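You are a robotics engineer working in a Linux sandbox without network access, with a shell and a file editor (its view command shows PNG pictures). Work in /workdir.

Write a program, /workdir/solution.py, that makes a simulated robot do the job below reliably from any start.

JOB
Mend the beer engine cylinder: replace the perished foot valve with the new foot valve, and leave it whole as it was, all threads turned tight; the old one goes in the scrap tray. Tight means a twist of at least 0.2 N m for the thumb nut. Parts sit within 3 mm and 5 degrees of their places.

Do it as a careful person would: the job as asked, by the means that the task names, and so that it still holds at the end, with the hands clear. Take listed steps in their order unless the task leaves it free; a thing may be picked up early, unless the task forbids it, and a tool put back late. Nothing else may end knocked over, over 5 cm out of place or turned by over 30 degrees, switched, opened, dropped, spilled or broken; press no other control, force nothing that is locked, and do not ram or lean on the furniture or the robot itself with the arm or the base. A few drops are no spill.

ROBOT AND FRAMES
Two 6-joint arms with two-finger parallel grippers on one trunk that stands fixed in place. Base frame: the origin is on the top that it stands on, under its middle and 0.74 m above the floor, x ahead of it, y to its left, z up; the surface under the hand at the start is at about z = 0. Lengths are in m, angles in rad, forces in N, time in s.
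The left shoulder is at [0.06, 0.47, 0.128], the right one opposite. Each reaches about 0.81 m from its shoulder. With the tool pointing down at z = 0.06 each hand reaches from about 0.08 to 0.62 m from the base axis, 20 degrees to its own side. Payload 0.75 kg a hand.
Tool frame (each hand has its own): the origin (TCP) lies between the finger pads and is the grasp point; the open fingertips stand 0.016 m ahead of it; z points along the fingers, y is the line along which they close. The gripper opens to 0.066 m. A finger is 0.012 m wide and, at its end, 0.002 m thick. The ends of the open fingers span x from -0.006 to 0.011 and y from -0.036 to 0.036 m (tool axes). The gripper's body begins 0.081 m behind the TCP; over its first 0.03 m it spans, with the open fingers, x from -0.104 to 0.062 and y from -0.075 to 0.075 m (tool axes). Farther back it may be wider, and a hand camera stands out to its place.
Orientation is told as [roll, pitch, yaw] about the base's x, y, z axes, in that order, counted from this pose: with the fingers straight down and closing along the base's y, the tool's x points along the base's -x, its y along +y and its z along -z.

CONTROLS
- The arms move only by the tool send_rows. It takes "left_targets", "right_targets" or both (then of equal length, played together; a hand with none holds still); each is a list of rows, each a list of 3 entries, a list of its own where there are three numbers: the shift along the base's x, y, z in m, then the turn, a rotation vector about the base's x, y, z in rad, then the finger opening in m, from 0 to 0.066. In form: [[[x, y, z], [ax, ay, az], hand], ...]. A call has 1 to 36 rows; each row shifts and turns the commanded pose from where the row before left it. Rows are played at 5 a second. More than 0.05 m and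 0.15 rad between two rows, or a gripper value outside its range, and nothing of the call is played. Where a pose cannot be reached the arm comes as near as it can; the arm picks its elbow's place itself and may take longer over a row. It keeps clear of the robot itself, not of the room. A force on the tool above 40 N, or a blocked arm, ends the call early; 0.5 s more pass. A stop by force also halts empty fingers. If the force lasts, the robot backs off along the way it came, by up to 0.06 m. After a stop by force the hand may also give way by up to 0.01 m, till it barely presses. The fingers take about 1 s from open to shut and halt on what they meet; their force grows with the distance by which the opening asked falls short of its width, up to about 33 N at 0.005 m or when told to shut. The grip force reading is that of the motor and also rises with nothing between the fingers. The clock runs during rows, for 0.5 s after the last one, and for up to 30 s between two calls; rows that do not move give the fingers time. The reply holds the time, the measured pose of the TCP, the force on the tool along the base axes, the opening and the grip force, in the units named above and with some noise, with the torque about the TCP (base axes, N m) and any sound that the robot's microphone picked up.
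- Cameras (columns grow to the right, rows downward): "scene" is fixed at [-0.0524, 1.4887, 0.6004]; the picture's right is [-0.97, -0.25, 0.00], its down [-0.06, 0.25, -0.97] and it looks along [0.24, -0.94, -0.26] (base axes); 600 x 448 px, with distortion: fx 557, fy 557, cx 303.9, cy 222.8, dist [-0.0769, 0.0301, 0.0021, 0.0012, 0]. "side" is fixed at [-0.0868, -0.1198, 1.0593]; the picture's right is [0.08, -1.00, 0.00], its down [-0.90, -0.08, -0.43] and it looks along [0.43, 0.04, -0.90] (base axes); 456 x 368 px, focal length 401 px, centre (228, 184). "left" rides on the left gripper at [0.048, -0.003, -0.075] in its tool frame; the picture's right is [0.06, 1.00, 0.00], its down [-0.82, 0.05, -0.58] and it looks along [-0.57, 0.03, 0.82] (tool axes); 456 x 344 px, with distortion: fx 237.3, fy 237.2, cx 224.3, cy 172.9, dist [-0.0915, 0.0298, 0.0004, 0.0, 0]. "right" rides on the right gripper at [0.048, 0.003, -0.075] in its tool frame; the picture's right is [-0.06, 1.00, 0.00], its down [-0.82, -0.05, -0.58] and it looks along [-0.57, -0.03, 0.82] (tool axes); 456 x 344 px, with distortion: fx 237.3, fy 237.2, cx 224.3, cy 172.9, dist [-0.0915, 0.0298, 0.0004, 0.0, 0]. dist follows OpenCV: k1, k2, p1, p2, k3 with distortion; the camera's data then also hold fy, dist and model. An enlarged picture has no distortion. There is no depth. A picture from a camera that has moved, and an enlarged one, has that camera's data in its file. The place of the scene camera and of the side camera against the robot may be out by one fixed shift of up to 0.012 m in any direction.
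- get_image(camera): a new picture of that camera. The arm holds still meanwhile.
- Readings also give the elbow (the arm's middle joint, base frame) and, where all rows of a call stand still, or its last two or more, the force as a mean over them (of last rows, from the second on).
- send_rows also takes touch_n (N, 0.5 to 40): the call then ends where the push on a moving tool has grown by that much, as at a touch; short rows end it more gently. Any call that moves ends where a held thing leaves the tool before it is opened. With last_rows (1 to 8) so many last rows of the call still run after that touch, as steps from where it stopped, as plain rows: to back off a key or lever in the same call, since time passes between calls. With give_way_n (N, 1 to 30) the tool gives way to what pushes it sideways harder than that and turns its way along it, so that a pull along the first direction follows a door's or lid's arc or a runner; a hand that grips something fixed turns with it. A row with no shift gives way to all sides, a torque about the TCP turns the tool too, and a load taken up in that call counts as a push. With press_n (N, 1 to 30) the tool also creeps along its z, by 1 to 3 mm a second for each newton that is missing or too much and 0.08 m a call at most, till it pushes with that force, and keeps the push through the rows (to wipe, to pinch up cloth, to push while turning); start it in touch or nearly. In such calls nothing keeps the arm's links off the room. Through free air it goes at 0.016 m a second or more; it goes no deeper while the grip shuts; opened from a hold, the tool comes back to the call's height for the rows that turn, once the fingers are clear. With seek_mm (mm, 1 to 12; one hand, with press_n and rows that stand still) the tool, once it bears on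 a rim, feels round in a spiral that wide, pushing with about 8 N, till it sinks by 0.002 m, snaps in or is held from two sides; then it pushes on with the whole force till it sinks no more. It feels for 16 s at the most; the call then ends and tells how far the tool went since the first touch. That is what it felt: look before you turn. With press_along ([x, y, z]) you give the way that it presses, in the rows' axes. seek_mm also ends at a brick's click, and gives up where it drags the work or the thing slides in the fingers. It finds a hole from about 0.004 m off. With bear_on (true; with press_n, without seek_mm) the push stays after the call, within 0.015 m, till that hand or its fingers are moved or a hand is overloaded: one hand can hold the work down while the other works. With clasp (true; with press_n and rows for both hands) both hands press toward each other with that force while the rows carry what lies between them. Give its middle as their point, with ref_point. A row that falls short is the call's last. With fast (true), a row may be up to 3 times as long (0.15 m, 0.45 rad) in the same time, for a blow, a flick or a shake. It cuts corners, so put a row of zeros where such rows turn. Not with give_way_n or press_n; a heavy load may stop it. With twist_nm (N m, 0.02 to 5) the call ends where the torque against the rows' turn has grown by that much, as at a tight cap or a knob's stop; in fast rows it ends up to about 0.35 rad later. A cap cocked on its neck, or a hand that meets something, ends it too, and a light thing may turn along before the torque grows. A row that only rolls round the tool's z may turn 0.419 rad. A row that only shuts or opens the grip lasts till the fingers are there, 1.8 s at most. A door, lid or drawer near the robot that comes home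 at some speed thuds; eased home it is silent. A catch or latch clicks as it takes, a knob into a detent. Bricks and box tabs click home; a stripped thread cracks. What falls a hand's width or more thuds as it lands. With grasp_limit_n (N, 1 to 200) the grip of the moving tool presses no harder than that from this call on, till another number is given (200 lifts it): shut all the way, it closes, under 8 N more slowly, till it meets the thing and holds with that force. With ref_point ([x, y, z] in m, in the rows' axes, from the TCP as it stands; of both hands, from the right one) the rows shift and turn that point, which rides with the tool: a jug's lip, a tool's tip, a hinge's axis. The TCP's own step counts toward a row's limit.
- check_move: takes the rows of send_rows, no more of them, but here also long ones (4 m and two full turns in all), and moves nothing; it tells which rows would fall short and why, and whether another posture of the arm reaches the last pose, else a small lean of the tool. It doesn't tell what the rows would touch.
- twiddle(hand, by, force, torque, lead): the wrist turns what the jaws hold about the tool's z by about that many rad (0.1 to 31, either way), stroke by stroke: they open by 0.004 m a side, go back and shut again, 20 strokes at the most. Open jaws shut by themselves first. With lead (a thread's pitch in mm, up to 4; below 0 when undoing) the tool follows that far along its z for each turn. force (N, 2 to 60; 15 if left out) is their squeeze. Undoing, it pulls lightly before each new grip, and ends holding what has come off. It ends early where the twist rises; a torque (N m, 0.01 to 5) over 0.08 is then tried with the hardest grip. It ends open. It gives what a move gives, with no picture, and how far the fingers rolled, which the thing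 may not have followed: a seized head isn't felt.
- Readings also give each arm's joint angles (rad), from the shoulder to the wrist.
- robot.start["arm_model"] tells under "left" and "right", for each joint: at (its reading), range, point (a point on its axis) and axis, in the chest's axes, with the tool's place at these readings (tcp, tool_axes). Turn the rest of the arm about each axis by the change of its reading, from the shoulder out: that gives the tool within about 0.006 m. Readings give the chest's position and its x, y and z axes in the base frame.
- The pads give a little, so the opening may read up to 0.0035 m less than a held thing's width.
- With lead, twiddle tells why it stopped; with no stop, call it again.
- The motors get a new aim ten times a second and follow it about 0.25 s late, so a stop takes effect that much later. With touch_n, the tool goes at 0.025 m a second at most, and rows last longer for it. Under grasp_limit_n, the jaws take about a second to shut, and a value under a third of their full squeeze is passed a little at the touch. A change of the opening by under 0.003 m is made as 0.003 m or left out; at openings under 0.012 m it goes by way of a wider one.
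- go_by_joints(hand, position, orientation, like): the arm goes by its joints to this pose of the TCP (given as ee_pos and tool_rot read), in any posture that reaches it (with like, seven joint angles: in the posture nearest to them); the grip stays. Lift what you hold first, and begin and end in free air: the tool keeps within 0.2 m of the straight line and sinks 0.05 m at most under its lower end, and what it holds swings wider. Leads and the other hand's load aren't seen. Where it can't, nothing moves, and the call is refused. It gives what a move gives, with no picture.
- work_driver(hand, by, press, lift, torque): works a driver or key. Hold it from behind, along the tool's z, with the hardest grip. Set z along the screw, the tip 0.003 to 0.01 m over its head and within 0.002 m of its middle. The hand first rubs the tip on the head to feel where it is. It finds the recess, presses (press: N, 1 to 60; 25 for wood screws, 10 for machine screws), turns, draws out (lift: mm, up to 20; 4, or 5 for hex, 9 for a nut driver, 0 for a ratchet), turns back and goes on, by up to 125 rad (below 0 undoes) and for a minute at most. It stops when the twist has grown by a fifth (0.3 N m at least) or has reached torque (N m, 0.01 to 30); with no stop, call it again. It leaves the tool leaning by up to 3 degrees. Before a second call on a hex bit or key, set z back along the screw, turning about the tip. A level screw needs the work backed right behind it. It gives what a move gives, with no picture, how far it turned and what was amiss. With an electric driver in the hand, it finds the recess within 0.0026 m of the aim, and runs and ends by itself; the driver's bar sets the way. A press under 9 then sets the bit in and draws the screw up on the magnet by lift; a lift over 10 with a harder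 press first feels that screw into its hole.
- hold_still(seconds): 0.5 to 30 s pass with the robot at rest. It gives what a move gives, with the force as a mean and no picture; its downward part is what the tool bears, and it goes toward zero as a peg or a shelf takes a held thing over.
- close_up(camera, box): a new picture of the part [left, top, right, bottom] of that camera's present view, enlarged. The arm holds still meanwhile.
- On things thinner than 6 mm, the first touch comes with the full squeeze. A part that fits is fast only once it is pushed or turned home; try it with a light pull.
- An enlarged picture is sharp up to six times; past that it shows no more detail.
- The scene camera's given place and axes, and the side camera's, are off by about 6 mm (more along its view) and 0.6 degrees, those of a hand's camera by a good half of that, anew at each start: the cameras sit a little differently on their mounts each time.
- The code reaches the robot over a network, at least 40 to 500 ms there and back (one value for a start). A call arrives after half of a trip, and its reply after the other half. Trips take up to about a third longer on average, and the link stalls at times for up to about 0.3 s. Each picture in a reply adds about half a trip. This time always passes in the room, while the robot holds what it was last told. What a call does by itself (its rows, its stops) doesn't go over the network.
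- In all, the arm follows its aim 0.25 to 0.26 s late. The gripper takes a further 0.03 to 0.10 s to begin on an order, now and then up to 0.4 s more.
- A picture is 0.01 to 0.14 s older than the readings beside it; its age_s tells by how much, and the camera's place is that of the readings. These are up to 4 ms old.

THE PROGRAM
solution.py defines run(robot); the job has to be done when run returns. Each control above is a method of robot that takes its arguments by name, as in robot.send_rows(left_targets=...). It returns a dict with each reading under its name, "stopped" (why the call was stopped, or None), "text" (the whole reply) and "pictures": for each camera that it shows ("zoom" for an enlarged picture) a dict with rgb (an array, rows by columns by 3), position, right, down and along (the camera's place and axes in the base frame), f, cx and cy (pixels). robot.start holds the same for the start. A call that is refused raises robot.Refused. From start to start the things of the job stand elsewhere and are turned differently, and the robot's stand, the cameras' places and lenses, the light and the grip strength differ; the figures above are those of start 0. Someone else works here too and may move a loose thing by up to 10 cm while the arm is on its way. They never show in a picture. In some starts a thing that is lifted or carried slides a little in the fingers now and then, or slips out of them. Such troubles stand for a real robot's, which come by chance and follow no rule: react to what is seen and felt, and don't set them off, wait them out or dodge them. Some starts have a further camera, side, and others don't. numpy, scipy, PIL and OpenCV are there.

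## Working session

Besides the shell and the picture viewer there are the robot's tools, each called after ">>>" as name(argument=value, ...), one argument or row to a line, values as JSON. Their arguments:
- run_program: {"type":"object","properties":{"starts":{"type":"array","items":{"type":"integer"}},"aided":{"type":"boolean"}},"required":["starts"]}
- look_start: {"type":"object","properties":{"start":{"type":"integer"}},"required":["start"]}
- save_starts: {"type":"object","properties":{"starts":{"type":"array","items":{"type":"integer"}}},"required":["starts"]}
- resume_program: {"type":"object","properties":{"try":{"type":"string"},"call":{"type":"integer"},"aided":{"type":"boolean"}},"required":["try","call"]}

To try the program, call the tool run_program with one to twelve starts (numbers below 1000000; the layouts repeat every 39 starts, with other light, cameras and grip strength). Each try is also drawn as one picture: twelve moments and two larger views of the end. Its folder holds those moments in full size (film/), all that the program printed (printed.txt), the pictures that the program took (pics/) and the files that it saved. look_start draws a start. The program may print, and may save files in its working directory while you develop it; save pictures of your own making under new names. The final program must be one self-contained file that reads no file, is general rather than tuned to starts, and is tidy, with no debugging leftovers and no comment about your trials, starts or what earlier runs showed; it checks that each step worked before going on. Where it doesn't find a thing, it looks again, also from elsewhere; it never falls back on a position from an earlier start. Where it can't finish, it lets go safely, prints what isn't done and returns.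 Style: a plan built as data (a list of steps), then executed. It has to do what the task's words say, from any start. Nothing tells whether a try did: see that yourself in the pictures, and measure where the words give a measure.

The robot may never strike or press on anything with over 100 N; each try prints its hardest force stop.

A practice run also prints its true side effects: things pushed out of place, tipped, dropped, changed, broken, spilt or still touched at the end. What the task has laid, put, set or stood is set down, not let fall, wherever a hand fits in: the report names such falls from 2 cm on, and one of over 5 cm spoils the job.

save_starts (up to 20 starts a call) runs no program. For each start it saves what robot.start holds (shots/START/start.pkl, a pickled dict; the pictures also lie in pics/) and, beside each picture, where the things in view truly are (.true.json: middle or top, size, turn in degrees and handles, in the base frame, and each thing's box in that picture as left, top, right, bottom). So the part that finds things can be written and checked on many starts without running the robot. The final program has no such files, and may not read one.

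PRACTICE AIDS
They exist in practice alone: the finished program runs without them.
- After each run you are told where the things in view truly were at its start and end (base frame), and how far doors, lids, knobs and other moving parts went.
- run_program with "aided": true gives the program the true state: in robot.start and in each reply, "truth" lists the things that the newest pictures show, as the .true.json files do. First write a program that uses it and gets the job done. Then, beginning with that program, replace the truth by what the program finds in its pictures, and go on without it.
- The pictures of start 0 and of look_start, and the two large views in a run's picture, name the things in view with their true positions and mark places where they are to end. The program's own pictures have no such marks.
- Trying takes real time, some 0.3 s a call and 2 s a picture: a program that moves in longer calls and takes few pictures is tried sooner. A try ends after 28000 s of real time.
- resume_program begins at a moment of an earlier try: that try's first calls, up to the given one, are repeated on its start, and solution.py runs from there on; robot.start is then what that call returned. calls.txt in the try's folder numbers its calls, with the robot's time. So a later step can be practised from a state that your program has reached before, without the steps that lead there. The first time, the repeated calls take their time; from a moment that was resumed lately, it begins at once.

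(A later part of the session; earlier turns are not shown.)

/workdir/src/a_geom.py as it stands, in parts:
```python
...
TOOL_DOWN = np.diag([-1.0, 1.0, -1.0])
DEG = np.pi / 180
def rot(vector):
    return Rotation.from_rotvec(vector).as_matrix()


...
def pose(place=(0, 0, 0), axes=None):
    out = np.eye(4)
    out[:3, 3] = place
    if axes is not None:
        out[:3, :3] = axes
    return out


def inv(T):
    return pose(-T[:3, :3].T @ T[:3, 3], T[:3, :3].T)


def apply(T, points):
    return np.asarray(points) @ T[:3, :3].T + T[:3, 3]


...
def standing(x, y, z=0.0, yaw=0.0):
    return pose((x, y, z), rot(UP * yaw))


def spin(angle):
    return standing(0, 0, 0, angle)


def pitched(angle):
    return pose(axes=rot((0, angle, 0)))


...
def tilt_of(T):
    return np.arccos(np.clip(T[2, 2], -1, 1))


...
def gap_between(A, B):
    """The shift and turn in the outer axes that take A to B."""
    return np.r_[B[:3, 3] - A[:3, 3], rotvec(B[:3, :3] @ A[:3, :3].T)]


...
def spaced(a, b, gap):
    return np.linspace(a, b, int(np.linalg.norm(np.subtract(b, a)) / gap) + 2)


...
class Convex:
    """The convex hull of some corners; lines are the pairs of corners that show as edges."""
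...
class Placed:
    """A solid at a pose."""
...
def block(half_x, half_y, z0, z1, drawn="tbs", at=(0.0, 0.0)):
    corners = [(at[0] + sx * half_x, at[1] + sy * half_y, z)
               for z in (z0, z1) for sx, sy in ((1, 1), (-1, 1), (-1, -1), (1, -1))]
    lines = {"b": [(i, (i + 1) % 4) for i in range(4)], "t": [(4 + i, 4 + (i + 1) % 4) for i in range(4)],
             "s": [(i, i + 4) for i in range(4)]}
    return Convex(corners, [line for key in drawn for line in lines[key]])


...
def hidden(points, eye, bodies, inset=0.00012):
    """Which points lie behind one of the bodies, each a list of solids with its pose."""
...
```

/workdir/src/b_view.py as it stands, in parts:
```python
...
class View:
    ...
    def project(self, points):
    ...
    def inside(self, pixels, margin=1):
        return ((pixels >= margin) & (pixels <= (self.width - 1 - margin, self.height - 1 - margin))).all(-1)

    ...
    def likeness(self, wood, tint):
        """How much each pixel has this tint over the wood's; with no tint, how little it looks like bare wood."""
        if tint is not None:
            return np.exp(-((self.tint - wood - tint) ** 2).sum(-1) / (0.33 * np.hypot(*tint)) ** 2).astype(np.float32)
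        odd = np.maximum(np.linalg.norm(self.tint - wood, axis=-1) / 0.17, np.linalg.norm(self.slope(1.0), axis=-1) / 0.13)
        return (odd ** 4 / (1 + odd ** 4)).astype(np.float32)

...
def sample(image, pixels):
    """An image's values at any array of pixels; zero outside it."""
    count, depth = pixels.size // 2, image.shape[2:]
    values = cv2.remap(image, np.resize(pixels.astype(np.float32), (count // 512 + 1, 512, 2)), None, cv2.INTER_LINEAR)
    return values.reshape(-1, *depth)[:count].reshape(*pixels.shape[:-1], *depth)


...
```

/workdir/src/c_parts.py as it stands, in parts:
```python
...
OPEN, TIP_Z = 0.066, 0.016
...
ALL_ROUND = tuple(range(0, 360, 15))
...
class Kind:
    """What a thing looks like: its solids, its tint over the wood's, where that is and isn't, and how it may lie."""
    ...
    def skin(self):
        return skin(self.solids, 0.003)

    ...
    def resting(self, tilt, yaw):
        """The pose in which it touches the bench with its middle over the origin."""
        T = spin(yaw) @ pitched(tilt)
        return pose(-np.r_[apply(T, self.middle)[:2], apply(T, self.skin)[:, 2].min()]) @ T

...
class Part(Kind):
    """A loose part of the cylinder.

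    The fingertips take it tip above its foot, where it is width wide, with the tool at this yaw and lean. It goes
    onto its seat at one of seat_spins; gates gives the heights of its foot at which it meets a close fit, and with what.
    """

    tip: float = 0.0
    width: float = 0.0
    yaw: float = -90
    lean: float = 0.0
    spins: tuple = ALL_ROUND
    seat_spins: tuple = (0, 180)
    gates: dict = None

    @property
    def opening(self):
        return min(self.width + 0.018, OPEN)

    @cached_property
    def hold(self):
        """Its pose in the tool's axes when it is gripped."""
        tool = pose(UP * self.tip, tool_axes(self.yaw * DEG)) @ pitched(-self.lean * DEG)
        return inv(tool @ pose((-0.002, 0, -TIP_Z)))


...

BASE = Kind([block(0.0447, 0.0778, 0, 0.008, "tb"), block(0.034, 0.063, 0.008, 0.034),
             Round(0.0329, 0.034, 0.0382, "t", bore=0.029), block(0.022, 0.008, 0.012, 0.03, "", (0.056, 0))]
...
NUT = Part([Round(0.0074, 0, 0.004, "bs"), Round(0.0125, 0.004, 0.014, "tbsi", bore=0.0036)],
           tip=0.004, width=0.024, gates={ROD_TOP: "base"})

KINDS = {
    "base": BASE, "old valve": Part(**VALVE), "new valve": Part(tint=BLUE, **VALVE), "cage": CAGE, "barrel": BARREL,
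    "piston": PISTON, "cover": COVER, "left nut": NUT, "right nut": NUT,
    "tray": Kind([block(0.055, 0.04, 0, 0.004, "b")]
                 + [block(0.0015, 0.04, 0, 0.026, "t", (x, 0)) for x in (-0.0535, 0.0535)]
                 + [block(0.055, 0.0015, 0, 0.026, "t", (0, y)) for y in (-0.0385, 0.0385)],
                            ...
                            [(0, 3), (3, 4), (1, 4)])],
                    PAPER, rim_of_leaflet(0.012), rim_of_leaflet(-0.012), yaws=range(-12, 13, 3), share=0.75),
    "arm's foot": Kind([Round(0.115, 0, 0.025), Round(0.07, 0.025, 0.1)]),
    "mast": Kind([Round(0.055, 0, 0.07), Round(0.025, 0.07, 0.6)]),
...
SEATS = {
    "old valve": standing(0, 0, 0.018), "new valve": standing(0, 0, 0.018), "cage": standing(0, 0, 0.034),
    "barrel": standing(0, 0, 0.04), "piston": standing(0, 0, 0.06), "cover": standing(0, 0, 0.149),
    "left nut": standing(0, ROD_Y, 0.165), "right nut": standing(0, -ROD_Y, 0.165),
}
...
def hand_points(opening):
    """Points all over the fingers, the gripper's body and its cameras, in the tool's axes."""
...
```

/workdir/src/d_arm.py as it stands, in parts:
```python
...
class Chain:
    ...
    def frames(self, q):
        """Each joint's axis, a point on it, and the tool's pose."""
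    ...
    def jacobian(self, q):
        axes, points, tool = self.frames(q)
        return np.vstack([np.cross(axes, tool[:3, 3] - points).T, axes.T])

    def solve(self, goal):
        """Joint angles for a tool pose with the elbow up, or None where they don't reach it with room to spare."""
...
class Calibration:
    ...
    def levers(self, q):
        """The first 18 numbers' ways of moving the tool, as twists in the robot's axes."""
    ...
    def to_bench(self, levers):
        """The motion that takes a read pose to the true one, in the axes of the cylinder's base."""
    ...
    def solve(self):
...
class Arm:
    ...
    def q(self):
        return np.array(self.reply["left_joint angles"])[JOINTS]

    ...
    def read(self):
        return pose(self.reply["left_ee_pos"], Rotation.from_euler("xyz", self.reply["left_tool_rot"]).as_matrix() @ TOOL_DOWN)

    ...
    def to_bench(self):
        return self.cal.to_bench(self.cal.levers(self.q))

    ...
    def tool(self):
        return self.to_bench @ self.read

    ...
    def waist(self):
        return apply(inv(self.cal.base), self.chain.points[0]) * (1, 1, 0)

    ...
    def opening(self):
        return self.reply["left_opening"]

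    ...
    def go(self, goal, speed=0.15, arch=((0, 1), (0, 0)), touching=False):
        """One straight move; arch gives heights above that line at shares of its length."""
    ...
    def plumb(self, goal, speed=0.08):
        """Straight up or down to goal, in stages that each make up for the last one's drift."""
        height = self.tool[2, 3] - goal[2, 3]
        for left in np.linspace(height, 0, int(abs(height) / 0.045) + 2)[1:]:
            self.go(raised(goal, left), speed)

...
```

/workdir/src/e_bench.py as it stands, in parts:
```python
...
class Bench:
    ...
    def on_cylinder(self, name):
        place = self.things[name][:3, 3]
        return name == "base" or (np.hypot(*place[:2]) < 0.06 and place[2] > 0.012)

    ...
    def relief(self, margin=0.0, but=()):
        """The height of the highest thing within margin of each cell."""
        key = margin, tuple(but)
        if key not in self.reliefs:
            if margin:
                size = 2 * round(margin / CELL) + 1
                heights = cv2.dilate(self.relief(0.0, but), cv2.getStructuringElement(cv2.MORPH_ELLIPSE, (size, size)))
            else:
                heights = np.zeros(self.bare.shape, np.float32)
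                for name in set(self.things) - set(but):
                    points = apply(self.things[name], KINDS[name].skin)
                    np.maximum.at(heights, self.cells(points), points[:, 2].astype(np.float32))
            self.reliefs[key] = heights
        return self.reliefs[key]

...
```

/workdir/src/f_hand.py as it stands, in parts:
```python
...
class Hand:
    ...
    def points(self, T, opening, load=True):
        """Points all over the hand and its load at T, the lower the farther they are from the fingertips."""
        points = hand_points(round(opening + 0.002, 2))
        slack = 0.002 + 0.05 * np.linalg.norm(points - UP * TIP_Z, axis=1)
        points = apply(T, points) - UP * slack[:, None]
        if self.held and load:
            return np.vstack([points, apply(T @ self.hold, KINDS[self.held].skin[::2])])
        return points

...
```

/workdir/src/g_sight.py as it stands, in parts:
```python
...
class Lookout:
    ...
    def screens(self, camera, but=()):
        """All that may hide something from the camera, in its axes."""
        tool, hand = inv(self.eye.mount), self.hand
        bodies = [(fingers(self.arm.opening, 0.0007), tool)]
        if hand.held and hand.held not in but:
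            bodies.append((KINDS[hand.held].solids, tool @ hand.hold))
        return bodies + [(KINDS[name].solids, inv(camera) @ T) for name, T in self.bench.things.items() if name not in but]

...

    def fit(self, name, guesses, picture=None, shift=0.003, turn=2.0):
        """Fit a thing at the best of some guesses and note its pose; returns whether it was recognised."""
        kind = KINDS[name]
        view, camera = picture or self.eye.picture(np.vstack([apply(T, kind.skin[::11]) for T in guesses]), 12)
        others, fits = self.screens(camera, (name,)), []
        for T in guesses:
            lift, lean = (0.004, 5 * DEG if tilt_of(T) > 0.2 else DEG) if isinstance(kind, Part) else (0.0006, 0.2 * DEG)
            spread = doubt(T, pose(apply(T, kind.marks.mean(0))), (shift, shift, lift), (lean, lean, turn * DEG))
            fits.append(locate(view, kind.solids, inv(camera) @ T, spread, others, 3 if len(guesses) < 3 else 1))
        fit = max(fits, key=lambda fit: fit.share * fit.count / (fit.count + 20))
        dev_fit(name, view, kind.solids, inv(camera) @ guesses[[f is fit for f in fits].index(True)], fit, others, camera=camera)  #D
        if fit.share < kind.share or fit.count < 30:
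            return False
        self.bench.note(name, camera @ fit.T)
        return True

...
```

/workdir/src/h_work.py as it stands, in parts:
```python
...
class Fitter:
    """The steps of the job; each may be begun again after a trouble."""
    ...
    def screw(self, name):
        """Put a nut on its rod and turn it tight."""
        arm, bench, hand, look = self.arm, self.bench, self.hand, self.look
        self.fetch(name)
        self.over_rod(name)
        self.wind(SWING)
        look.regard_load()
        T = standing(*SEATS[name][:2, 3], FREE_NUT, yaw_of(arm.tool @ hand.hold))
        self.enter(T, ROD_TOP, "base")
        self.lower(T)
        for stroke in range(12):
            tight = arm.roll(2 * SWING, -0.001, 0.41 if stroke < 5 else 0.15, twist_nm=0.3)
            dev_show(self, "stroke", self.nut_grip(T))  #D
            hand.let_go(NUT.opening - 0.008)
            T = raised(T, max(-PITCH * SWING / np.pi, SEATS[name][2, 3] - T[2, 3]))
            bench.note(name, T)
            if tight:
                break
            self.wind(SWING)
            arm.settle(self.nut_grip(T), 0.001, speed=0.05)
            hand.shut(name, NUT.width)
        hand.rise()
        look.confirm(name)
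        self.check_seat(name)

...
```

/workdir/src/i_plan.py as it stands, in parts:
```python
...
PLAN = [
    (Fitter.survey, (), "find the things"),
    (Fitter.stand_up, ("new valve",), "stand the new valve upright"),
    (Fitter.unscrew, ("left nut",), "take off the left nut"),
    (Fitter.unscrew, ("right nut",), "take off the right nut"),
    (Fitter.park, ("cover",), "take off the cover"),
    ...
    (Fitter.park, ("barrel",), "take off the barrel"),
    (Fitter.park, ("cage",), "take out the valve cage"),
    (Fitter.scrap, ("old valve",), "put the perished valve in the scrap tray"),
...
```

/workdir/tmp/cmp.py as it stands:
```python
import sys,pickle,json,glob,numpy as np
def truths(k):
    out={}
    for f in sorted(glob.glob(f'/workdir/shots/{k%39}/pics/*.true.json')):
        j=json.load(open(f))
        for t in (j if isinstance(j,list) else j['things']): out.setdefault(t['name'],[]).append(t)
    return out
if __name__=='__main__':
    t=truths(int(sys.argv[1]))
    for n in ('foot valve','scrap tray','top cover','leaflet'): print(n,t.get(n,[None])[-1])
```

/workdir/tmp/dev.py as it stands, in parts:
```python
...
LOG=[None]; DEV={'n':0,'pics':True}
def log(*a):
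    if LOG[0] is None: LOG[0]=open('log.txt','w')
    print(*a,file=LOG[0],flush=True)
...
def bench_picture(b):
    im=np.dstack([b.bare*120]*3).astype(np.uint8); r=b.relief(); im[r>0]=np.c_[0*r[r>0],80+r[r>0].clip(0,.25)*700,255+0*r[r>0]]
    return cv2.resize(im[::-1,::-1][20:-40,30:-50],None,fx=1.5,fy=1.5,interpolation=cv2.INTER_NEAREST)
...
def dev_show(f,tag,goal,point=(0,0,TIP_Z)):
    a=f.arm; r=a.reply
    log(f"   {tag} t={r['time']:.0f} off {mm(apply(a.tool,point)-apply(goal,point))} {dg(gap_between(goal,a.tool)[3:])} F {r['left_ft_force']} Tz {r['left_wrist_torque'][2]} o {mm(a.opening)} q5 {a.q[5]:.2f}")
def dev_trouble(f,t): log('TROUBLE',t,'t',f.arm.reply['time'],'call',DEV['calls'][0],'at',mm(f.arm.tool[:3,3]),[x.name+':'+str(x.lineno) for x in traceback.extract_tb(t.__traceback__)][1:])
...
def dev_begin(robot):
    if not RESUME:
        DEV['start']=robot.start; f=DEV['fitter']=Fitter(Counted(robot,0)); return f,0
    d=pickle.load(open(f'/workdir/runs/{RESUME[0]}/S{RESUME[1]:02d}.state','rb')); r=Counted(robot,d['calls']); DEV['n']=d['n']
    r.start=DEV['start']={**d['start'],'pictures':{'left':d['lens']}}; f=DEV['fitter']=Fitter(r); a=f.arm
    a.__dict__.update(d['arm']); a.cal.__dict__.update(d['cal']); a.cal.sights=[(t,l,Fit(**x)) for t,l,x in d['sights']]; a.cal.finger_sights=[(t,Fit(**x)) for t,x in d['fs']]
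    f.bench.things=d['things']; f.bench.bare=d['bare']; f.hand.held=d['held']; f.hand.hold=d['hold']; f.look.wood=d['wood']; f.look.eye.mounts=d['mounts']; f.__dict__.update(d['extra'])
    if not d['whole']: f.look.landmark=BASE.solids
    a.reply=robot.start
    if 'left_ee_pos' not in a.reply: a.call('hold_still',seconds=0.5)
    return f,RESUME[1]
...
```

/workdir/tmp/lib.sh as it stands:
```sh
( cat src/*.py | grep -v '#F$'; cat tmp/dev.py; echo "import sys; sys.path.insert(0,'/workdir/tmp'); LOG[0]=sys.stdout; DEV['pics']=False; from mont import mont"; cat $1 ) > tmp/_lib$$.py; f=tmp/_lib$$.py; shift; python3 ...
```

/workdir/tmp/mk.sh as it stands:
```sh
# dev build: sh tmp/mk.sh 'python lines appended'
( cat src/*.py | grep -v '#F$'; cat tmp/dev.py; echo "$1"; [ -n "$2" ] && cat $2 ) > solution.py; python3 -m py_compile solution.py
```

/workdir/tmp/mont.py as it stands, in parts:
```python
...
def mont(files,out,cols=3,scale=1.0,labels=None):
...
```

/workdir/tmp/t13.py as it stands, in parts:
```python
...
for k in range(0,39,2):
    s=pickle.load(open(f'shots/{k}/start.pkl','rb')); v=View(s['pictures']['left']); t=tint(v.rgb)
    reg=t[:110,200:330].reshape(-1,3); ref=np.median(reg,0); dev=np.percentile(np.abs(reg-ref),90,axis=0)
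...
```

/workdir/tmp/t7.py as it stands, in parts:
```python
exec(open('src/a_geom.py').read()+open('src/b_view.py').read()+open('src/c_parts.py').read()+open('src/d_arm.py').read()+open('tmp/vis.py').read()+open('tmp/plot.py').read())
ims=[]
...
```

View /workdir/tmp/m.png

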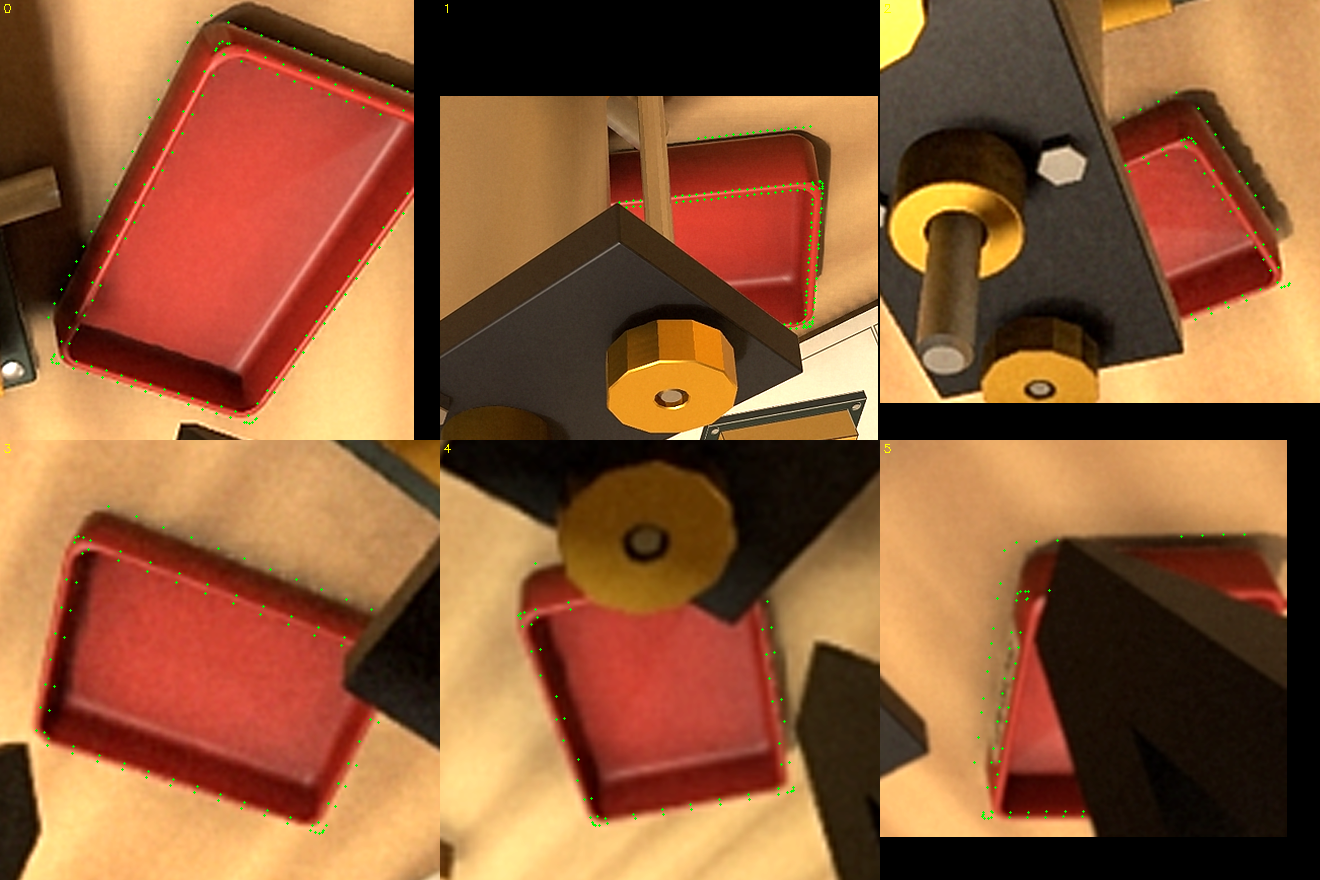

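```bash
cd /workdir && python3 - <<'E'
p='src/c_parts.py'; s=open(p).read()
a=s.index('    "tray": Kind('); b=s.index('    "rack"')
s=s[:a]+'''    "tray": Kind([block(0.052, 0.037, 0, 0.004, ""), *walls(0.0545, 0.034, 0), *walls(0.0395, 0.049, np.pi / 2)],
                 RED, yaws=ALL_ROUND[:12], share=0.5),
'''+s[b:]
s=s.replace('''BASE = Kind(''','''def walls(out, half, yaw):
    """Two facing walls of the tray, without its round corners."""
    wall = Convex([(x, y, z) for x in (out, out - 0.003) for z in (0.002, 0.026) for y in (-half, half)], [(0, 1), (2, 3)])
    return [Placed(wall, spin(yaw + side)) for side in (0, np.pi)]


BASE = Kind(''',1)
s=s.replace("yaws=range(-12, 13, 3), share=0.75","yaws=range(-24, 25, 4), share=0.75")
open(p,'w').write(s)
p='src/g_sight.py'; s=open(p).read()
s=s.replace('''        if fit.share < kind.share or fit.count < 30:
            return False
''','''        if fit.share < kind.share or fit.count < 30 or not self.has_tint(view, kind, fit.T, others):
            return False
''')
s=s.replace('''    def fit(self, name''','''    def has_tint(self, view, kind, T, others):
        """Whether a thing that is known by its tint shows it, at T in the camera's axes."""
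        if kind.tint is None:
            return True
        marks = apply(T, kind.marks)
        pixels = view.project(marks[~hidden(marks, np.zeros(3), others)])
        return sample(view.likeness(self.wood, kind.tint), pixels).sum() > 0.15 * view.inside(pixels).sum()

    def fit(self, name''')
open(p,'w').write(s)
p='src/b_view.py'; s=open(p).read()
s=s.replace("np.resize(pixels.astype(np.float32), (count // 512 + 1, 512, 2))","np.resize(np.append(pixels, (0, 0)).astype(np.float32), (count // 512 + 1, 512, 2))")
open(p,'w').write(s)
E
sh tmp/lib.sh tmp/t19.py | head -6
python3 - <<'E'
import sys; sys.path.insert(0,'/workdir/tmp')
from cmp import truths
import numpy as np, pickle
for k in range(39):
    t=truths(k); c=t['top cover'][0]; yaw=np.radians(c['yaw']+90); R=np.array([[np.cos(yaw),np.sin(yaw)],[-np.sin(yaw),np.cos(yaw)]]); o=np.array(c['centre'][:2])
    f=lambda p:(R@(np.array(p[:2])-o)*1000).round().astype(int).tolist()
    v=[x for x in t.get('foot valve',[]) if np.linalg.norm(f(x['centre']))>20]; tr=[x for x in t.get('scrap tray',[]) if 'top' in x]; L=[x for x in t.get('leaflet',[]) if x['centre'][1]>-0.15]
    print(k,f((0.06,0.47)),'v',(f(v[0]['centre']),v[0]['centre'][2],v[0]['tilt']) if v else None,'t',(f(tr[0]['top']),round(tr[0]['yaw']-c['yaw']-90)%180) if tr else None,'L',(f(L[0]['centre']),L[0]['yaw']-c['yaw']) if L else None)
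E
```

```text
020_start0 004_sight 0.84 114 [0.3 1.8 0.3] 56 0.4 [0.6961 0.1005]
020_start0 008_tray 0.91 87 [-0.1  1.1  0.1] 26 0.45 [0.8695 0.0866]
021_start19 004_sight 0.88 40 [ 0.1  0.6 -0.2] 23 0.28 [0.5079 0.0285]
021_start19 012_glance 0.79 61 [ 0.8  1.3 -0.6] 53 0.45 [0.7527 0.0785]
021_start7 015_glance 0.83 33 [-1.7  0.3 -0.2] 43 0.48 [0.6184 0.1961]
021_start30 004_sight 0.52 43 [ 0.4  0.4 -0. ] 26 0.15 [0.3045 0.0349]
0 [-261, 291] v ([166, 69], 0.017, 0) t ([117, -40], 53) L None
1 [-157, 234] v ([123, 118], 0.014, 121) t ([129, -166], 59) L ([310, -51], 0.0)
2 [-210, 278] v ([110, 31], 0.017, 0) t ([-84, -139], 145) L ([271, -35], -1.0)
3 [-204, 307] v ([-57, 118], 0.017, 0) t ([63, -164], 45) L ([293, -40], -3.0)
4 [-250, 268] v ([32, 131], 0.017, 0) t ([-57, -184], 116) L None
5 [-266, 280] v ([208, 154], 0.014, 121) t ([78, -139], 112) L None
6 [-276, 271] v ([159, 36], 0.017, 0) t ([34, -200], 60) L ([319, 2], 0.0)
7 [-212, 300] v ([-171, 54], 0.017, 0) t ([116, -180], 138) L ([309, 49], -3.0)
8 [-189, 289] v ([83, -162], 0.017, 0) t ([118, 56], 151) L ([306, -5], 1.0)
9 [-215, 280] v ([23, 146], 0.017, 0) t ([88, -144], 115) L None
10 [-210, 323] v ([88, 170], 0.017, 0) t ([105, -211], 18) L None
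11 [-278, 254] v ([169, 69], 0.014, 90) t ([157, -112], 99) L None
12 [-202, 289] v ([-81, 78], 0.017, 0) t ([125, 74], 110) L ([300, 9], -1.0)
13 [-255, 277] v ([229, 233], 0.017, 0) t ([117, -173], 67) L None
14 [-245, 304] v ([94, -132], 0.017, 0) t ([76, -227], 91) L None
15 [-196, 321] v ([-61, 131], 0.017, 0) t ([114, -144], 123) L None
16 [-192, 276] v ([104, 114], 0.017, 0) t ([70, -250], 96) L ([318, 0], 0.0)
17 [-186, 283] v ([45, 128], 0.017, 0) t ([77, -153], 111) L None
18 [-136, 296] v ([3, 139], 0.017, 0) t ([71, -240], 80) L ([316, -21], 3.0)
19 [-279, 312] v ([180, 231], 0.025, 1) t ([-17, -166], 13) L None
20 [-128, 314] v ([-95, 62], 0.017, 0) t ([99, -178], 69) L ([304, 43], -1.0)
21 [-241, 294] v ([150, 79], 0.014, 121) t ([71, -144], 62) L None
22 [-167, 281] v ([29, 134], 0.017, 0) t ([58, -215], 107) L ([328, -13], 0.0)
23 [-242, 239] v ([91, -149], 0.017, 0) t ([130, 15], 135) L None
24 [-248, 279] v ([113, 84], 0.017, 0) t ([96, -148], 171) L None
25 [-143, 301] v ([-167, -44], 0.017, 0) t ([135, -195], 100) L ([300, -4], -1.0)
26 [-281, 270] v ([-115, 5], 0.017, 0) t ([118, 63], 16) L None
27 [-298, 322] v ([121, 36], 0.017, 0) t ([101, -163], 85) L None
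28 [-201, 288] v ([65, 158], 0.017, 0) t ([142, -74], 108) L None
29 [-315, 287] v ([163, 48], 0.017, 0) t ([43, -201], 67) L None
30 [-112, 310] v ([101, -65], 0.017, 0) t ([24, -220], 52) L ([318, -35], 0.0)
31 [-189, 281] v ([13, -165], 0.017, 0) t ([157, -222], 57) L ([313, 78], -4.0)
32 [-264, 278] v ([125, -25], 0.017, 0) t ([107, -149], 58) L None
33 [-260, 321] v ([118, -11], 0.017, 0) t ([-1, 151], 175) L None
34 [-219, 307] v ([75, 128], 0.017, 0) t ([136, -181], 85) L None
35 [-210, 251] v ([-119, 64], 0.017, 0) t ([-60, -176], 6) L ([288, 106], 4.0)
36 [-210, 289] v ([99, -104], 0.017, 0) t ([18, -209], 116) L ([315, 7], -1.0)
37 [-238, 285] v ([-83, 98], 0.017, 0) t ([127, 35], 166) L None
38 [-125, 294] v ([66, 112], 0.017, 0) t ([117, -175], 33) L ([303, 83], 1.0)
```

```bash
cd /workdir && cat > tmp/mock.py <<'E'
# kinematic stand-in: perfect arm, perfect sight; checks reach, routes and clearances
from cmp import truths
from scipy.spatial import cKDTree
import io
def layout(k):
    t=truths(k); c=t['top cover'][0]; W=standing(*c['centre'][:2],0,(c['yaw']+90)*DEG); B=inv(W); rng=np.random.default_rng(k)
    v=[x for x in t['foot valve'] if np.linalg.norm(apply(B,x['centre'])[:2])>0.02][0]; tr=[x for x in t['scrap tray'] if 'top' in x][0]; L=[x for x in t.get('leaflet',[]) if x['centre'][1]>-0.15]
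    things={'tray':B@standing(*tr['top'][:2],0,tr['yaw']*DEG),'rack':standing(0.157,0.198)}
    p=apply(B,v['centre']); tilt={0:0,1:0,121:122,90:90}[v['tilt']]
    things['new valve']=pose((p[0],p[1],0.007*(k==19)))@KINDS['new valve'].resting(tilt*DEG,{1:-100,5:-10,11:40,21:140}.get(k,0)*DEG)
    things['leaflet']=B@standing(*L[0]['centre'][:2],0,(L[0]['yaw']+90)*DEG) if L else {5:standing(0.328,-0.004),19:standing(0.255,-0.054,0,-16*DEG),11:standing(0.332,0.033),21:standing(0.307,0.005,0,0.035)}.get(k,standing(max(0.305,p[0]+0.125*(k!=13)),0))
    return W,things
class Mock:
    Refused=KeyError
    def __init__(s,k):
        s.start=pickle.load(open(f'shots/{k}/start.pkl','rb')); s.W,s.true=layout(k); s.time=0; s.worst={}; s.step=''
    def bind(s,f): s.f=f; s.T=f.arm.read; s.q=f.arm.q; s.o=OPEN; s.trees={}; s.reach=0
    def move(s,T):
        c=s.f.arm.chain
        for _ in range(12):
            m=gap_between(c.frames(s.q)[2],T)
            if np.abs(m).max()<2e-5: break
            J=c.jacobian(s.q); s.q=s.q+np.linalg.solve(J.T@J+1e-6*np.eye(6),J.T@m)
        if np.abs(m).max()>1e-3 or (s.q<c.limits[:,0]).any() or (s.q>c.limits[:,1]).any(): s.note('UNREACH',-1)
        s.T=T
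        if not s.f.arm.cal.sights: return
        E=s.f.arm.cal.to_bench(s.f.arm.cal.levers(s.q)); tool=E@T; h=s.f.hand; P=apply(tool,hand_points(round(s.o,3)))
        sh,el,wr=apply(E,c.frames(s.q)[1][[1,2,4]]); links=np.vstack([spaced((sh+el)/2,el,0.01),spaced(el,wr,0.01)])
        load=apply(tool@h.hold,KINDS[h.held].skin[::3]) if h.held else None
        s.note('table',P[:,2].min())
        for n,X in {**s.true,**s.f.bench.things}.items():
            if n==h.held or (n in s.true and n not in s.f.bench.things and n in('new valve',) and s.f.started): continue
            if n not in s.trees: s.trees[n]=cKDTree(KINDS[n].skin)
            d=lambda Q:s.trees[n].query(apply(inv(X),Q),distance_upper_bound=0.06)[0].min()
            mine=s.arg==n or (s.f.bench.things.get(s.arg) is not None and n in s.f.bench.things and s.f.bench.on_cylinder(n) and n!='base' and np.hypot(*tool[:2,3])<0.07)
            if not mine and not(n=='base' and np.hypot(*tool[:2,3])<0.07) and not (n in s.f.bench.things and s.f.bench.on_cylinder(n) and np.hypot(*tool[:2,3])<0.07): s.note('hand-'+n,d(P))
            if n!="arm's foot": s.note('link-'+n,d(links)-0.03)
            if load is not None and not(n in s.f.bench.things and s.f.bench.on_cylinder(n) and np.hypot(*(tool@h.hold)[:2,3])<0.06) and not(n=='tray' and h.held=='old valve'): s.note('load-'+n,d(load))
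    def note(s,what,d):
        key=(s.step,what); s.worst[key]=min(s.worst.get(key,1),d)
    def reply(s):
        return {'time':s.time,'stopped':None,'left_ee_pos':s.T[:3,3].tolist(),'left_tool_rot':Rotation.from_matrix(s.T[:3,:3]@TOOL_DOWN).as_euler('xyz').tolist(),'left_joint angles':np.insert(s.q,2,0).tolist(),'left_opening':s.o,'left_ft_force':[0,0,0],'left_wrist_torque':[0,0,0]}
    def send_rows(s,left_targets,**o):
        for a,b,g in left_targets:
            if np.linalg.norm(a)>0.05 or (np.linalg.norm(b)>0.15 and np.linalg.norm(b)>0.419): s.note('LONGROW',-1)
            if g>0: s.o=g
            elif not s.f.hand.held: s.o=s.width
            s.move(pose(s.T[:3,3]+a,rot(b)@s.T[:3,:3])); s.time+=0.2
        s.time+=0.8; r=s.reply()
        if 'twist_nm' in o and s.f.strokes>=6: r['stopped']='twist'
        if 'twist_nm' in o: s.f.strokes+=1
        return r
    def go_by_joints(s,**a): return s.reply()
def simulate(k,verbose=False):
    r=Mock(k); f=Fitter(r); r.bind(f); look,arm,bench=f.look,f.arm,f.bench; LOG[0]=sys.stdout if verbose else io.StringIO(); f.started=False
    arm.play*=0; arm.take_up=lambda c:0*c; arm.note_lag=lambda a,b:0
    def find_cylinder():
        arm.go(standing(*arm.waist[:2],0.33,-55*DEG)@pose((0.22,0,0),TOOL_DOWN)@pitched(-10*DEG)); arm.cal.guess=r.W; arm.cal.sights=[1,1,1]
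    look.find_cylinder=find_cylinder; look.sight=lambda:True; look.sight_fingers=lambda:True; look.regard_load=lambda:None
    def confirm(n):
        if 'nut' in n and r.step.startswith('screw'): bench.note(n,SEATS[n])
        T=bench.things[n]
        if not bench.on_cylinder(n) and 'valve' in n and f.started and tilt_of(T)>0.3 and n=='new valve': bench.note(n,pose(apply(T,KINDS[n].middle)*(1,1,0))@KINDS[n].resting(tilt_of(T),np.arctan2(T[1,2],T[0,2])))
        return True
    look.confirm=confirm
    def glance(wanted=(),around=(0,0),half=0.45):
        cam=arm.tool@look.eye.mount; v=look.eye.lens; bodies=look.screens(cam)
        for n in wanted:
            P=apply(inv(cam)@r.true[n],KINDS[n].marks); ok=v.inside(v.project(P))&~hidden(P,np.zeros(3),bodies)
            if ok.mean()>0.4: bench.note(n,r.true[n])
        F=bench.floor; odd=(F[...,1]>0.37)|(F[...,1]<-0.31)|(apply(r.W,F)[...,0]<-0.1)|(F[...,0]>0.45)
        seen=apply(inv(cam),F); shown=v.inside(v.project(seen),4)&(np.linalg.norm(seen,axis=-1)<0.6); idx=np.nonzero(shown)
        hid=hidden(seen[idx],np.zeros(3),look.screens(cam),-0.002); un=hidden(seen[idx],np.zeros(3),[(KINDS[n].solids,inv(cam)@X) for n,X in r.true.items() if n not in bench.things and n!='new valve'],-0.004)
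        bench.bare[idx[0][~hid],idx[1][~hid]]=~(odd[idx]|un)[~hid]
    look.glance=glance
    shut=f.hand.shut
    def sh(n,w):
        r.width=w; shut(n,w)
        if n=='new valve': f.started=True
    f.hand.shut=sh
    lower=f.lower
    def lo(T):
        arm.plumb(T@inv(f.hand.hold))
    f.lower=lo
    out=''; places={}
    for step,args,purpose in PLAN:
        r.step=purpose; r.arg=args[0] if args else None; f.strokes=0; log('STEP',purpose)
        try: step(f,*args)
        except Trouble as t: out=f'FAIL {purpose}: {t} {[x.name for x in traceback.extract_tb(t.__traceback__)][2:]}'; break
        if purpose.startswith('take out the valve cage'): im=bench_picture(bench)
    else: out='ok'
    bad={f'{a[-12:]}/{b}':int(d*1000) for (a,b),d in r.worst.items() if d<(0.003 if b=='table' else 0.007)}
    print(k,out,f't={r.time:.0f}',bad,flush=True)
    return locals().get('im',bench_picture(bench))
ks=[int(a) for a in sys.argv[2:]]
ims=[simulate(k,sys.argv[1]=='v') for k in ks]
mont(ims,f'tmp/mock{ks[0]}.png',5,0.9)
E
time sh tmp/lib.sh tmp/mock.py q 0 2>&1 | tail -20
```

```text
0 ok t=603 {'ft nut tight/hand-base': 0, 'ft nut tight/hand-piston': 0, 'ft nut tight/hand-cover': 0, 'ht nut tight/hand-base': 0, 'ht nut tight/hand-barrel': 0, 'ht nut tight/hand-piston': 0, 'ht nut tight/hand-cover': 0}
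real	0m42.124s
user	0m49.975s
sys	0m0.288s
```

```bash
cd /workdir && sh tmp/lib.sh tmp/mock.py v 0 2>&1 | grep -A14 "STEP screw the left" | cut -c1-150
```

```text
STEP screw the left nut tight
   choose room 0.028 yaw 60.0 lean [-0. -0.] at [-139.     1.7   20. ]
   grip at t=426 off [-0.  0. -0.] [0. 0. 0.] F [0, 0, 0] Tz 0 o 42.0 q5 -0.82
   shut on left nut: 24.0
   gate 0.177 try 0 t=436 off [-0. -0.  0.] [ 0.  0. -0.] F [0, 0, 0] Tz 0 o 24.0 q5 2.80
     in? t=438 off [ 0.  -0.  -8.5] [-0. -0.  0.] F [0, 0, 0] Tz 0 o 24.0 q5 2.80
   stroke t=442 off [-0.9  1.8 -1. ] [ 0. -0. -0.] F [0, 0, 0] Tz 0 o 24.0 q5 -2.80
   shut on left nut: 24.0
   stroke t=453 off [ 0.1  0.1 -1. ] [ 0. -0.  0.] F [0, 0, 0] Tz 0 o 24.0 q5 -2.80
   shut on left nut: 24.0
   stroke t=462 off [ 0.1  0.1 -1.1] [ 0. -0. -0.] F [0, 0, 0] Tz 0 o 24.0 q5 -2.80
   shut on left nut: 24.0
   stroke t=472 off [ 0.1  0.1 -1.2] [ 0. -0.  0.] F [0, 0, 0] Tz 0 o 24.0 q5 -2.80
   shut on left nut: 24.0
   stroke t=482 off [ 0.   0.1 -1.3] [ 0. -0.  0.] F [0, 0, 0] Tz 0 o 24.0 q5 -2.80
```

```bash
cd /workdir && sed -i "s|        key=(s.step,what); s.worst|        if d<0.002 and s.worst.get((s.step,what),1)>=0.002: log('HIT',what,mm(s.f.arm.to_bench@s.T)[:3,3],s.q,[x.name for x in traceback.extract_stack()][3:-3])\n        key=(s.step,what); s.worst|" tmp/mock.py && sh tmp/lib.sh tmp/mock.py v 0 2>&1 | grep  "HIT" | cut -c1-220 | head -4
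```

```text
HIT hand-base [-98.3  15.3  75.1] [1.1077 0.0062 2.0936 0.0007 1.0368 1.3203] ['fetch', 'take', 'plumb', 'go', 'rows', 'call']
HIT hand-cover [-92.5  17.2  76.6] [1.0891 0.0076 2.0861 0.0007 1.0429 1.1926] ['fetch', 'take', 'plumb', 'go', 'rows', 'call']
HIT hand-piston [-86.6  19.2  78.1] [1.0706 0.0094 2.0781 0.0006 1.0491 1.0651] ['fetch', 'take', 'plumb', 'go', 'rows', 'call']
HIT hand-base [-104.1  -62.7   73.6] [1.2233 0.2041 1.8329 0.0006 1.0991 1.5451] ['fetch', 'take', 'plumb', 'go', 'rows', 'call']
```

```bash
cd /workdir && python3 - <<'E'
p='tmp/mock.py'; s=open(p).read()
s=s.replace("if 'nut' in n and r.step.startswith('screw'):","if 'nut' in n and r.step.startswith('screw') and bench.on_cylinder(n):")
open(p,'w').write(s)
p='src/c_parts.py'; s=open(p).read()
s=s.replace("    lean: float = 0.0\n","    lean: float = 0.0\n    aside: float = 0.002\n").replace("pose((-0.002, 0, -TIP_Z)))","pose((-self.aside, 0, -TIP_Z)))")
s=s.replace("tip=0.004, width=0.024, gates","tip=0.004, width=0.024, aside=0.0, gates")
s=s.replace('''    The fingertips take it tip above its foot, where it is width wide, with the tool at this yaw and lean. It goes
    onto its seat at one of seat_spins; gates gives the heights of its foot at which it meets a close fit, and with what.''','''    The fingertips take it tip above its foot, where it is width wide, with the tool at this yaw and lean and its axis
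    aside from the tool's. It goes onto its seat at one of seat_spins; gates gives the heights of its foot at which it
    meets a close fit, and with what.''')
open(p,'w').write(s)
E
export OMP_NUM_THREADS=1 OPENBLAS_NUM_THREADS=1; (sh tmp/lib.sh tmp/mock.py q $(seq 1 10) > tmp/mA.txt 2>&1 &  sh tmp/lib.sh tmp/mock.py q $(seq 11 20) > tmp/mB.txt 2>&1; wait); cat tmp/mA.txt tmp/mB.txt | cut -c1-260
```

```text
1 ok t=635 {'alve upright/hand-rack': 1}
2 ok t=591 {}
3 ok t=589 {}
4 ok t=592 {}
5 FAIL stand the new valve upright: the hand has no room there ['take', 'choose'] t=29 {}
6 ok t=583 {}
7 ok t=584 {}
8 ok t=591 {}
9 ok t=588 {}
10 ok t=585 {}
11 ok t=633 {}
12 ok t=592 {}
13 FAIL fit the new valve: the hand has no room there ['fetch', 'take', 'choose'] t=292 {}
14 ok t=591 {}
15 ok t=587 {}
16 ok t=590 {}
17 ok t=589 {}
18 ok t=584 {}
19 ok t=596 {'he new valve/hand-rack': 5, 'he new valve/load-rack': 0}
20 ok t=577 {}
```

```bash
cd /workdir && sh tmp/mk.sh '' && echo ok; export OMP_NUM_THREADS=1 OPENBLAS_NUM_THREADS=1; (sh tmp/lib.sh tmp/mock.py q $(seq 21 38) > tmp/mA.txt 2>&1 &) ; sleep 1
```

```text
ok
```

>>> run_program(
  starts=[0],
)

```text
start 0: the program ran to its end; ended at 135 s after 81 calls; force stops 0; side effects: cylinder nut is still touched; picture: runs/022_start0/film.png
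truly, at the start (base frame, m): foot valve middle [0.47, 0.219, 0.017], turned 52.0 degrees; steel barrel middle [0.3, 0.162, 0.097], turned -94.0 degrees; piston middle [0.3, 0.161, 0.136], turned -94.0 degrees; top cover middle [0.3, 0.162, 0.165], turned -94.0 degrees; thumb nut middle [0.304, 0.211, 0.172], turned -94.0 degrees; thumb nut middle [0.296, 0.112, 0.172], turned -94.0 degrees; scrap tray top [0.414, 0.114, 0.004], turned 49.0 degrees; tasting glass middle [0.285, -0.645, 0.035], turned 86.0 degrees; tasting glass middle [0.373, -0.652, 0.035], turned 86.0 degrees; tasting glass middle [0.197, -0.638, 0.035], turned 86.0 degrees; valve spindle middle [0.344, -0.243, 0.043], turned 86.0 degrees; coil spring middle [0.286, -0.239, 0.037], turned 86.0 degrees; leaflet middle [0.577, -0.382, 0.133], turned -94.0 degrees; red miniature middle [0.365, -0.736, 0.053], turned -94.0 degrees; scrap tray middle [0.414, 0.114, 0.013], turned 49.0 degrees; sealing ring middle [0.29, -0.181, 0.033], turned 86.0 degrees
truly, at the end (base frame, m): foot valve middle [0.47, 0.219, 0.017], turned 52.0 degrees; steel barrel middle [0.3, 0.161, 0.098], turned -94.0 degrees; piston middle [0.3, 0.161, 0.136], turned -94.0 degrees; top cover middle [0.3, 0.161, 0.165], turned -94.0 degrees; thumb nut middle [0.304, 0.211, 0.216], turned -45.0 degrees; thumb nut middle [0.296, 0.112, 0.172], turned -94.0 degrees; scrap tray top [0.414, 0.114, 0.004], turned 49.0 degrees; scrap tray middle [0.414, 0.114, 0.013], turned 49.0 degrees; tasting glass middle [0.285, -0.645, 0.035], turned 86.0 degrees; leaflet middle [0.603, 0.084, 0.133], turned -96.0 degrees; tasting glass middle [0.373, -0.652, 0.035], turned 86.0 degrees; tasting glass middle [0.197, -0.638, 0.035], turned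 86.0 degrees; valve spindle middle [0.344, -0.243, 0.043], turned 86.0 degrees; coil spring middle [0.286, -0.239, 0.037], turned 86.0 degrees; leaflet middle [0.577, -0.382, 0.133], turned -94.0 degrees; red miniature middle [0.365, -0.736, 0.053], turned -94.0 degrees
Trouble while trying to take off the left nut: the hand has no room there
Trouble while trying to take off the left nut: the hand has no room there
Trouble while trying to take off the left nut: the hand has no room there
Trouble while trying to take off the left nut: the hand has no room there
Not done: take off the left nut; take off the right nut; take off the cover; take out the piston; take off the barrel; take out the valve cage; put the perished valve in the scrap tray; fit the new valve; put back the valve cage; put back the barrel; put back the piston; put back the cover; screw the left nut tight; screw the right nut tight; take the hand clear
```

View /workdir/tmp/mock1.png

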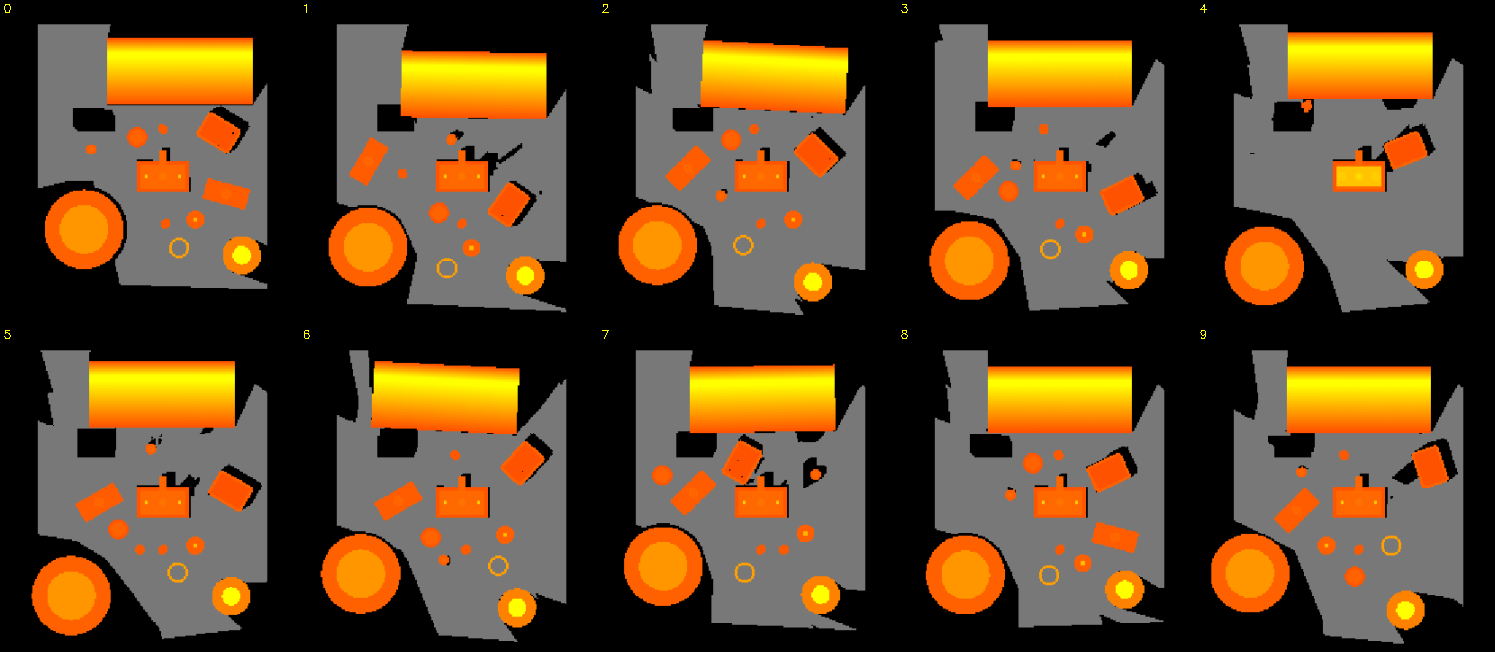

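```bash
cd /workdir && sed -n '/STEP 1/,$p' runs/022_start0/log.txt | cut -c1-170 | head -50; grep -n "tray\|leaflet\|valve\]" runs/022_start0/log.txt | cut -c1-150
```

```text
STEP 1 stand the new valve upright t=44 call 23 cpu 17
STEP 2 take off the left nut t=44 call 23 cpu 17
  [014_glance]
  [015_sight] share 0.69 n 564 d [ 0.  -0.1  0. ] [-0.2 -0.3 -0.1] 
  [016_left_nut] share 0.65 n 266 d [ 0.3 -0.5  0.1] [-0.1 -0.7 -0. ] at [  0.3  49.5 165.1] tilt 0.7 yaw -0.0
   shut on left nut: 22.9
   stroke t=61 off [0.5 0.6 1.5] [-0.1 -0.  -0. ] F [-0.1, -0.7, 0.7] Tz -0.04 o 22.9 q5 2.80
   shut on left nut: 23.1
   stroke t=73 off [ 1.  -0.5  2.5] [-0.3 -0.3  0. ] F [-0.4, -0.6, -0.8] Tz -0.08 o 22.9 q5 2.81
   shut on left nut: 23.3
   stroke t=85 off [ 1.1 -0.7  1.6] [-0.4 -0.3 -0. ] F [-1.0, 1.5, -3.4] Tz -0.07 o 22.9 q5 2.81
   shut on left nut: 23.5
   stroke t=97 off [ 0.4  0.8 -0.8] [ 0.6 -0.5  0. ] F [3.5, -1.9, 4.4] Tz -0.06 o 22.7 q5 2.81
   shut on left nut: 23.3
   stroke t=108 off [ 0.5  0.3 -0.5] [-0.1  0.3  0. ] F [1.3, -1.4, 3.6] Tz -0.07 o 22.7 q5 2.79
   shut on left nut: 22.9
   stroke t=121 off [ 0.5 -0.1 -1.7] [-0.3  1.2  0. ] F [3.1, -0.7, -10.3] Tz -0.07 o 22.7 q5 2.79
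   shut on left nut: 22.9
   stroke t=134 off [ 0.5 -0.3  6.9] [-0.   0.2  0. ] F [1.2, -1.1, -2.2] Tz -0.01 o 22.7 q5 2.82
TROUBLE the hand has no room there t 134.1 call 80 at [  0.9  49.3 197.4] ['unscrew:1555', 'set_down:1403', 'choose:1084']
TROUBLE the hand has no room there t 135.4 call 81 at [  1.1  48.9 229.3] ['unscrew:1555', 'set_down:1403', 'choose:1084']
TROUBLE the hand has no room there t 135.4 call 81 at [  1.1  48.9 229.3] ['unscrew:1555', 'set_down:1403', 'choose:1084']
TROUBLE the hand has no room there t 135.4 call 81 at [  1.1  48.9 229.3] ['unscrew:1555', 'set_down:1403', 'choose:1084']
7:  [006_leaflet] share 0.97 n 63 d [-10.8  -9.1   1.6] [-0.2 -0.1 -5.5] at [313.7 -57.8   1.6] tilt 0.2 yaw -1.5
8:  [007_tray] share 0.65 n 106 d [38.1  0.8 -1.1] [0.4 0.4 8.6] at [112.5 -47.4  -1.1] tilt 0.6 yaw 53.6
9:  [008_new_valve] share 0.79 n 152 d [-5.  -6.9  0.7] [-0.5 -0.3  0.1] at [165.8  68.3   0.7] tilt 0.6 yaw 0.1
```

```bash
cd /workdir && sed -i 's|heights = np.zeros(self.bare.shape, np.float32)|heights = np.full(self.bare.shape, -0.002, np.float32)|' src/e_bench.py && sed -i 's|slack = 0.002 + 0.05 \* np.linalg.norm|slack = 0.07 * np.linalg.norm|' src/f_hand.py && sed -i 's|tip=0.004, width=0.024|tip=0.005, width=0.024|' src/c_parts.py && sh tmp/mk.sh 'RESUME=("022_start0",2)' && head -30 runs/022_start0/calls.txt | tail -9 | cut -c1-100; cat tmp/mA.txt | cut -c1-200
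```

```text
22 44.3 s send_rows
23 44.4 s close_up
24 47.4 s send_rows
25 47.5 s get_image
26 49.7 s send_rows
27 50.5 s go_by_joints
28 50.6 s close_up
29 51.3 s close_up
30 53.8 s send_rows
21 ok t=632 {}
22 ok t=590 {}
23 ok t=598 {}
24 ok t=593 {}
```

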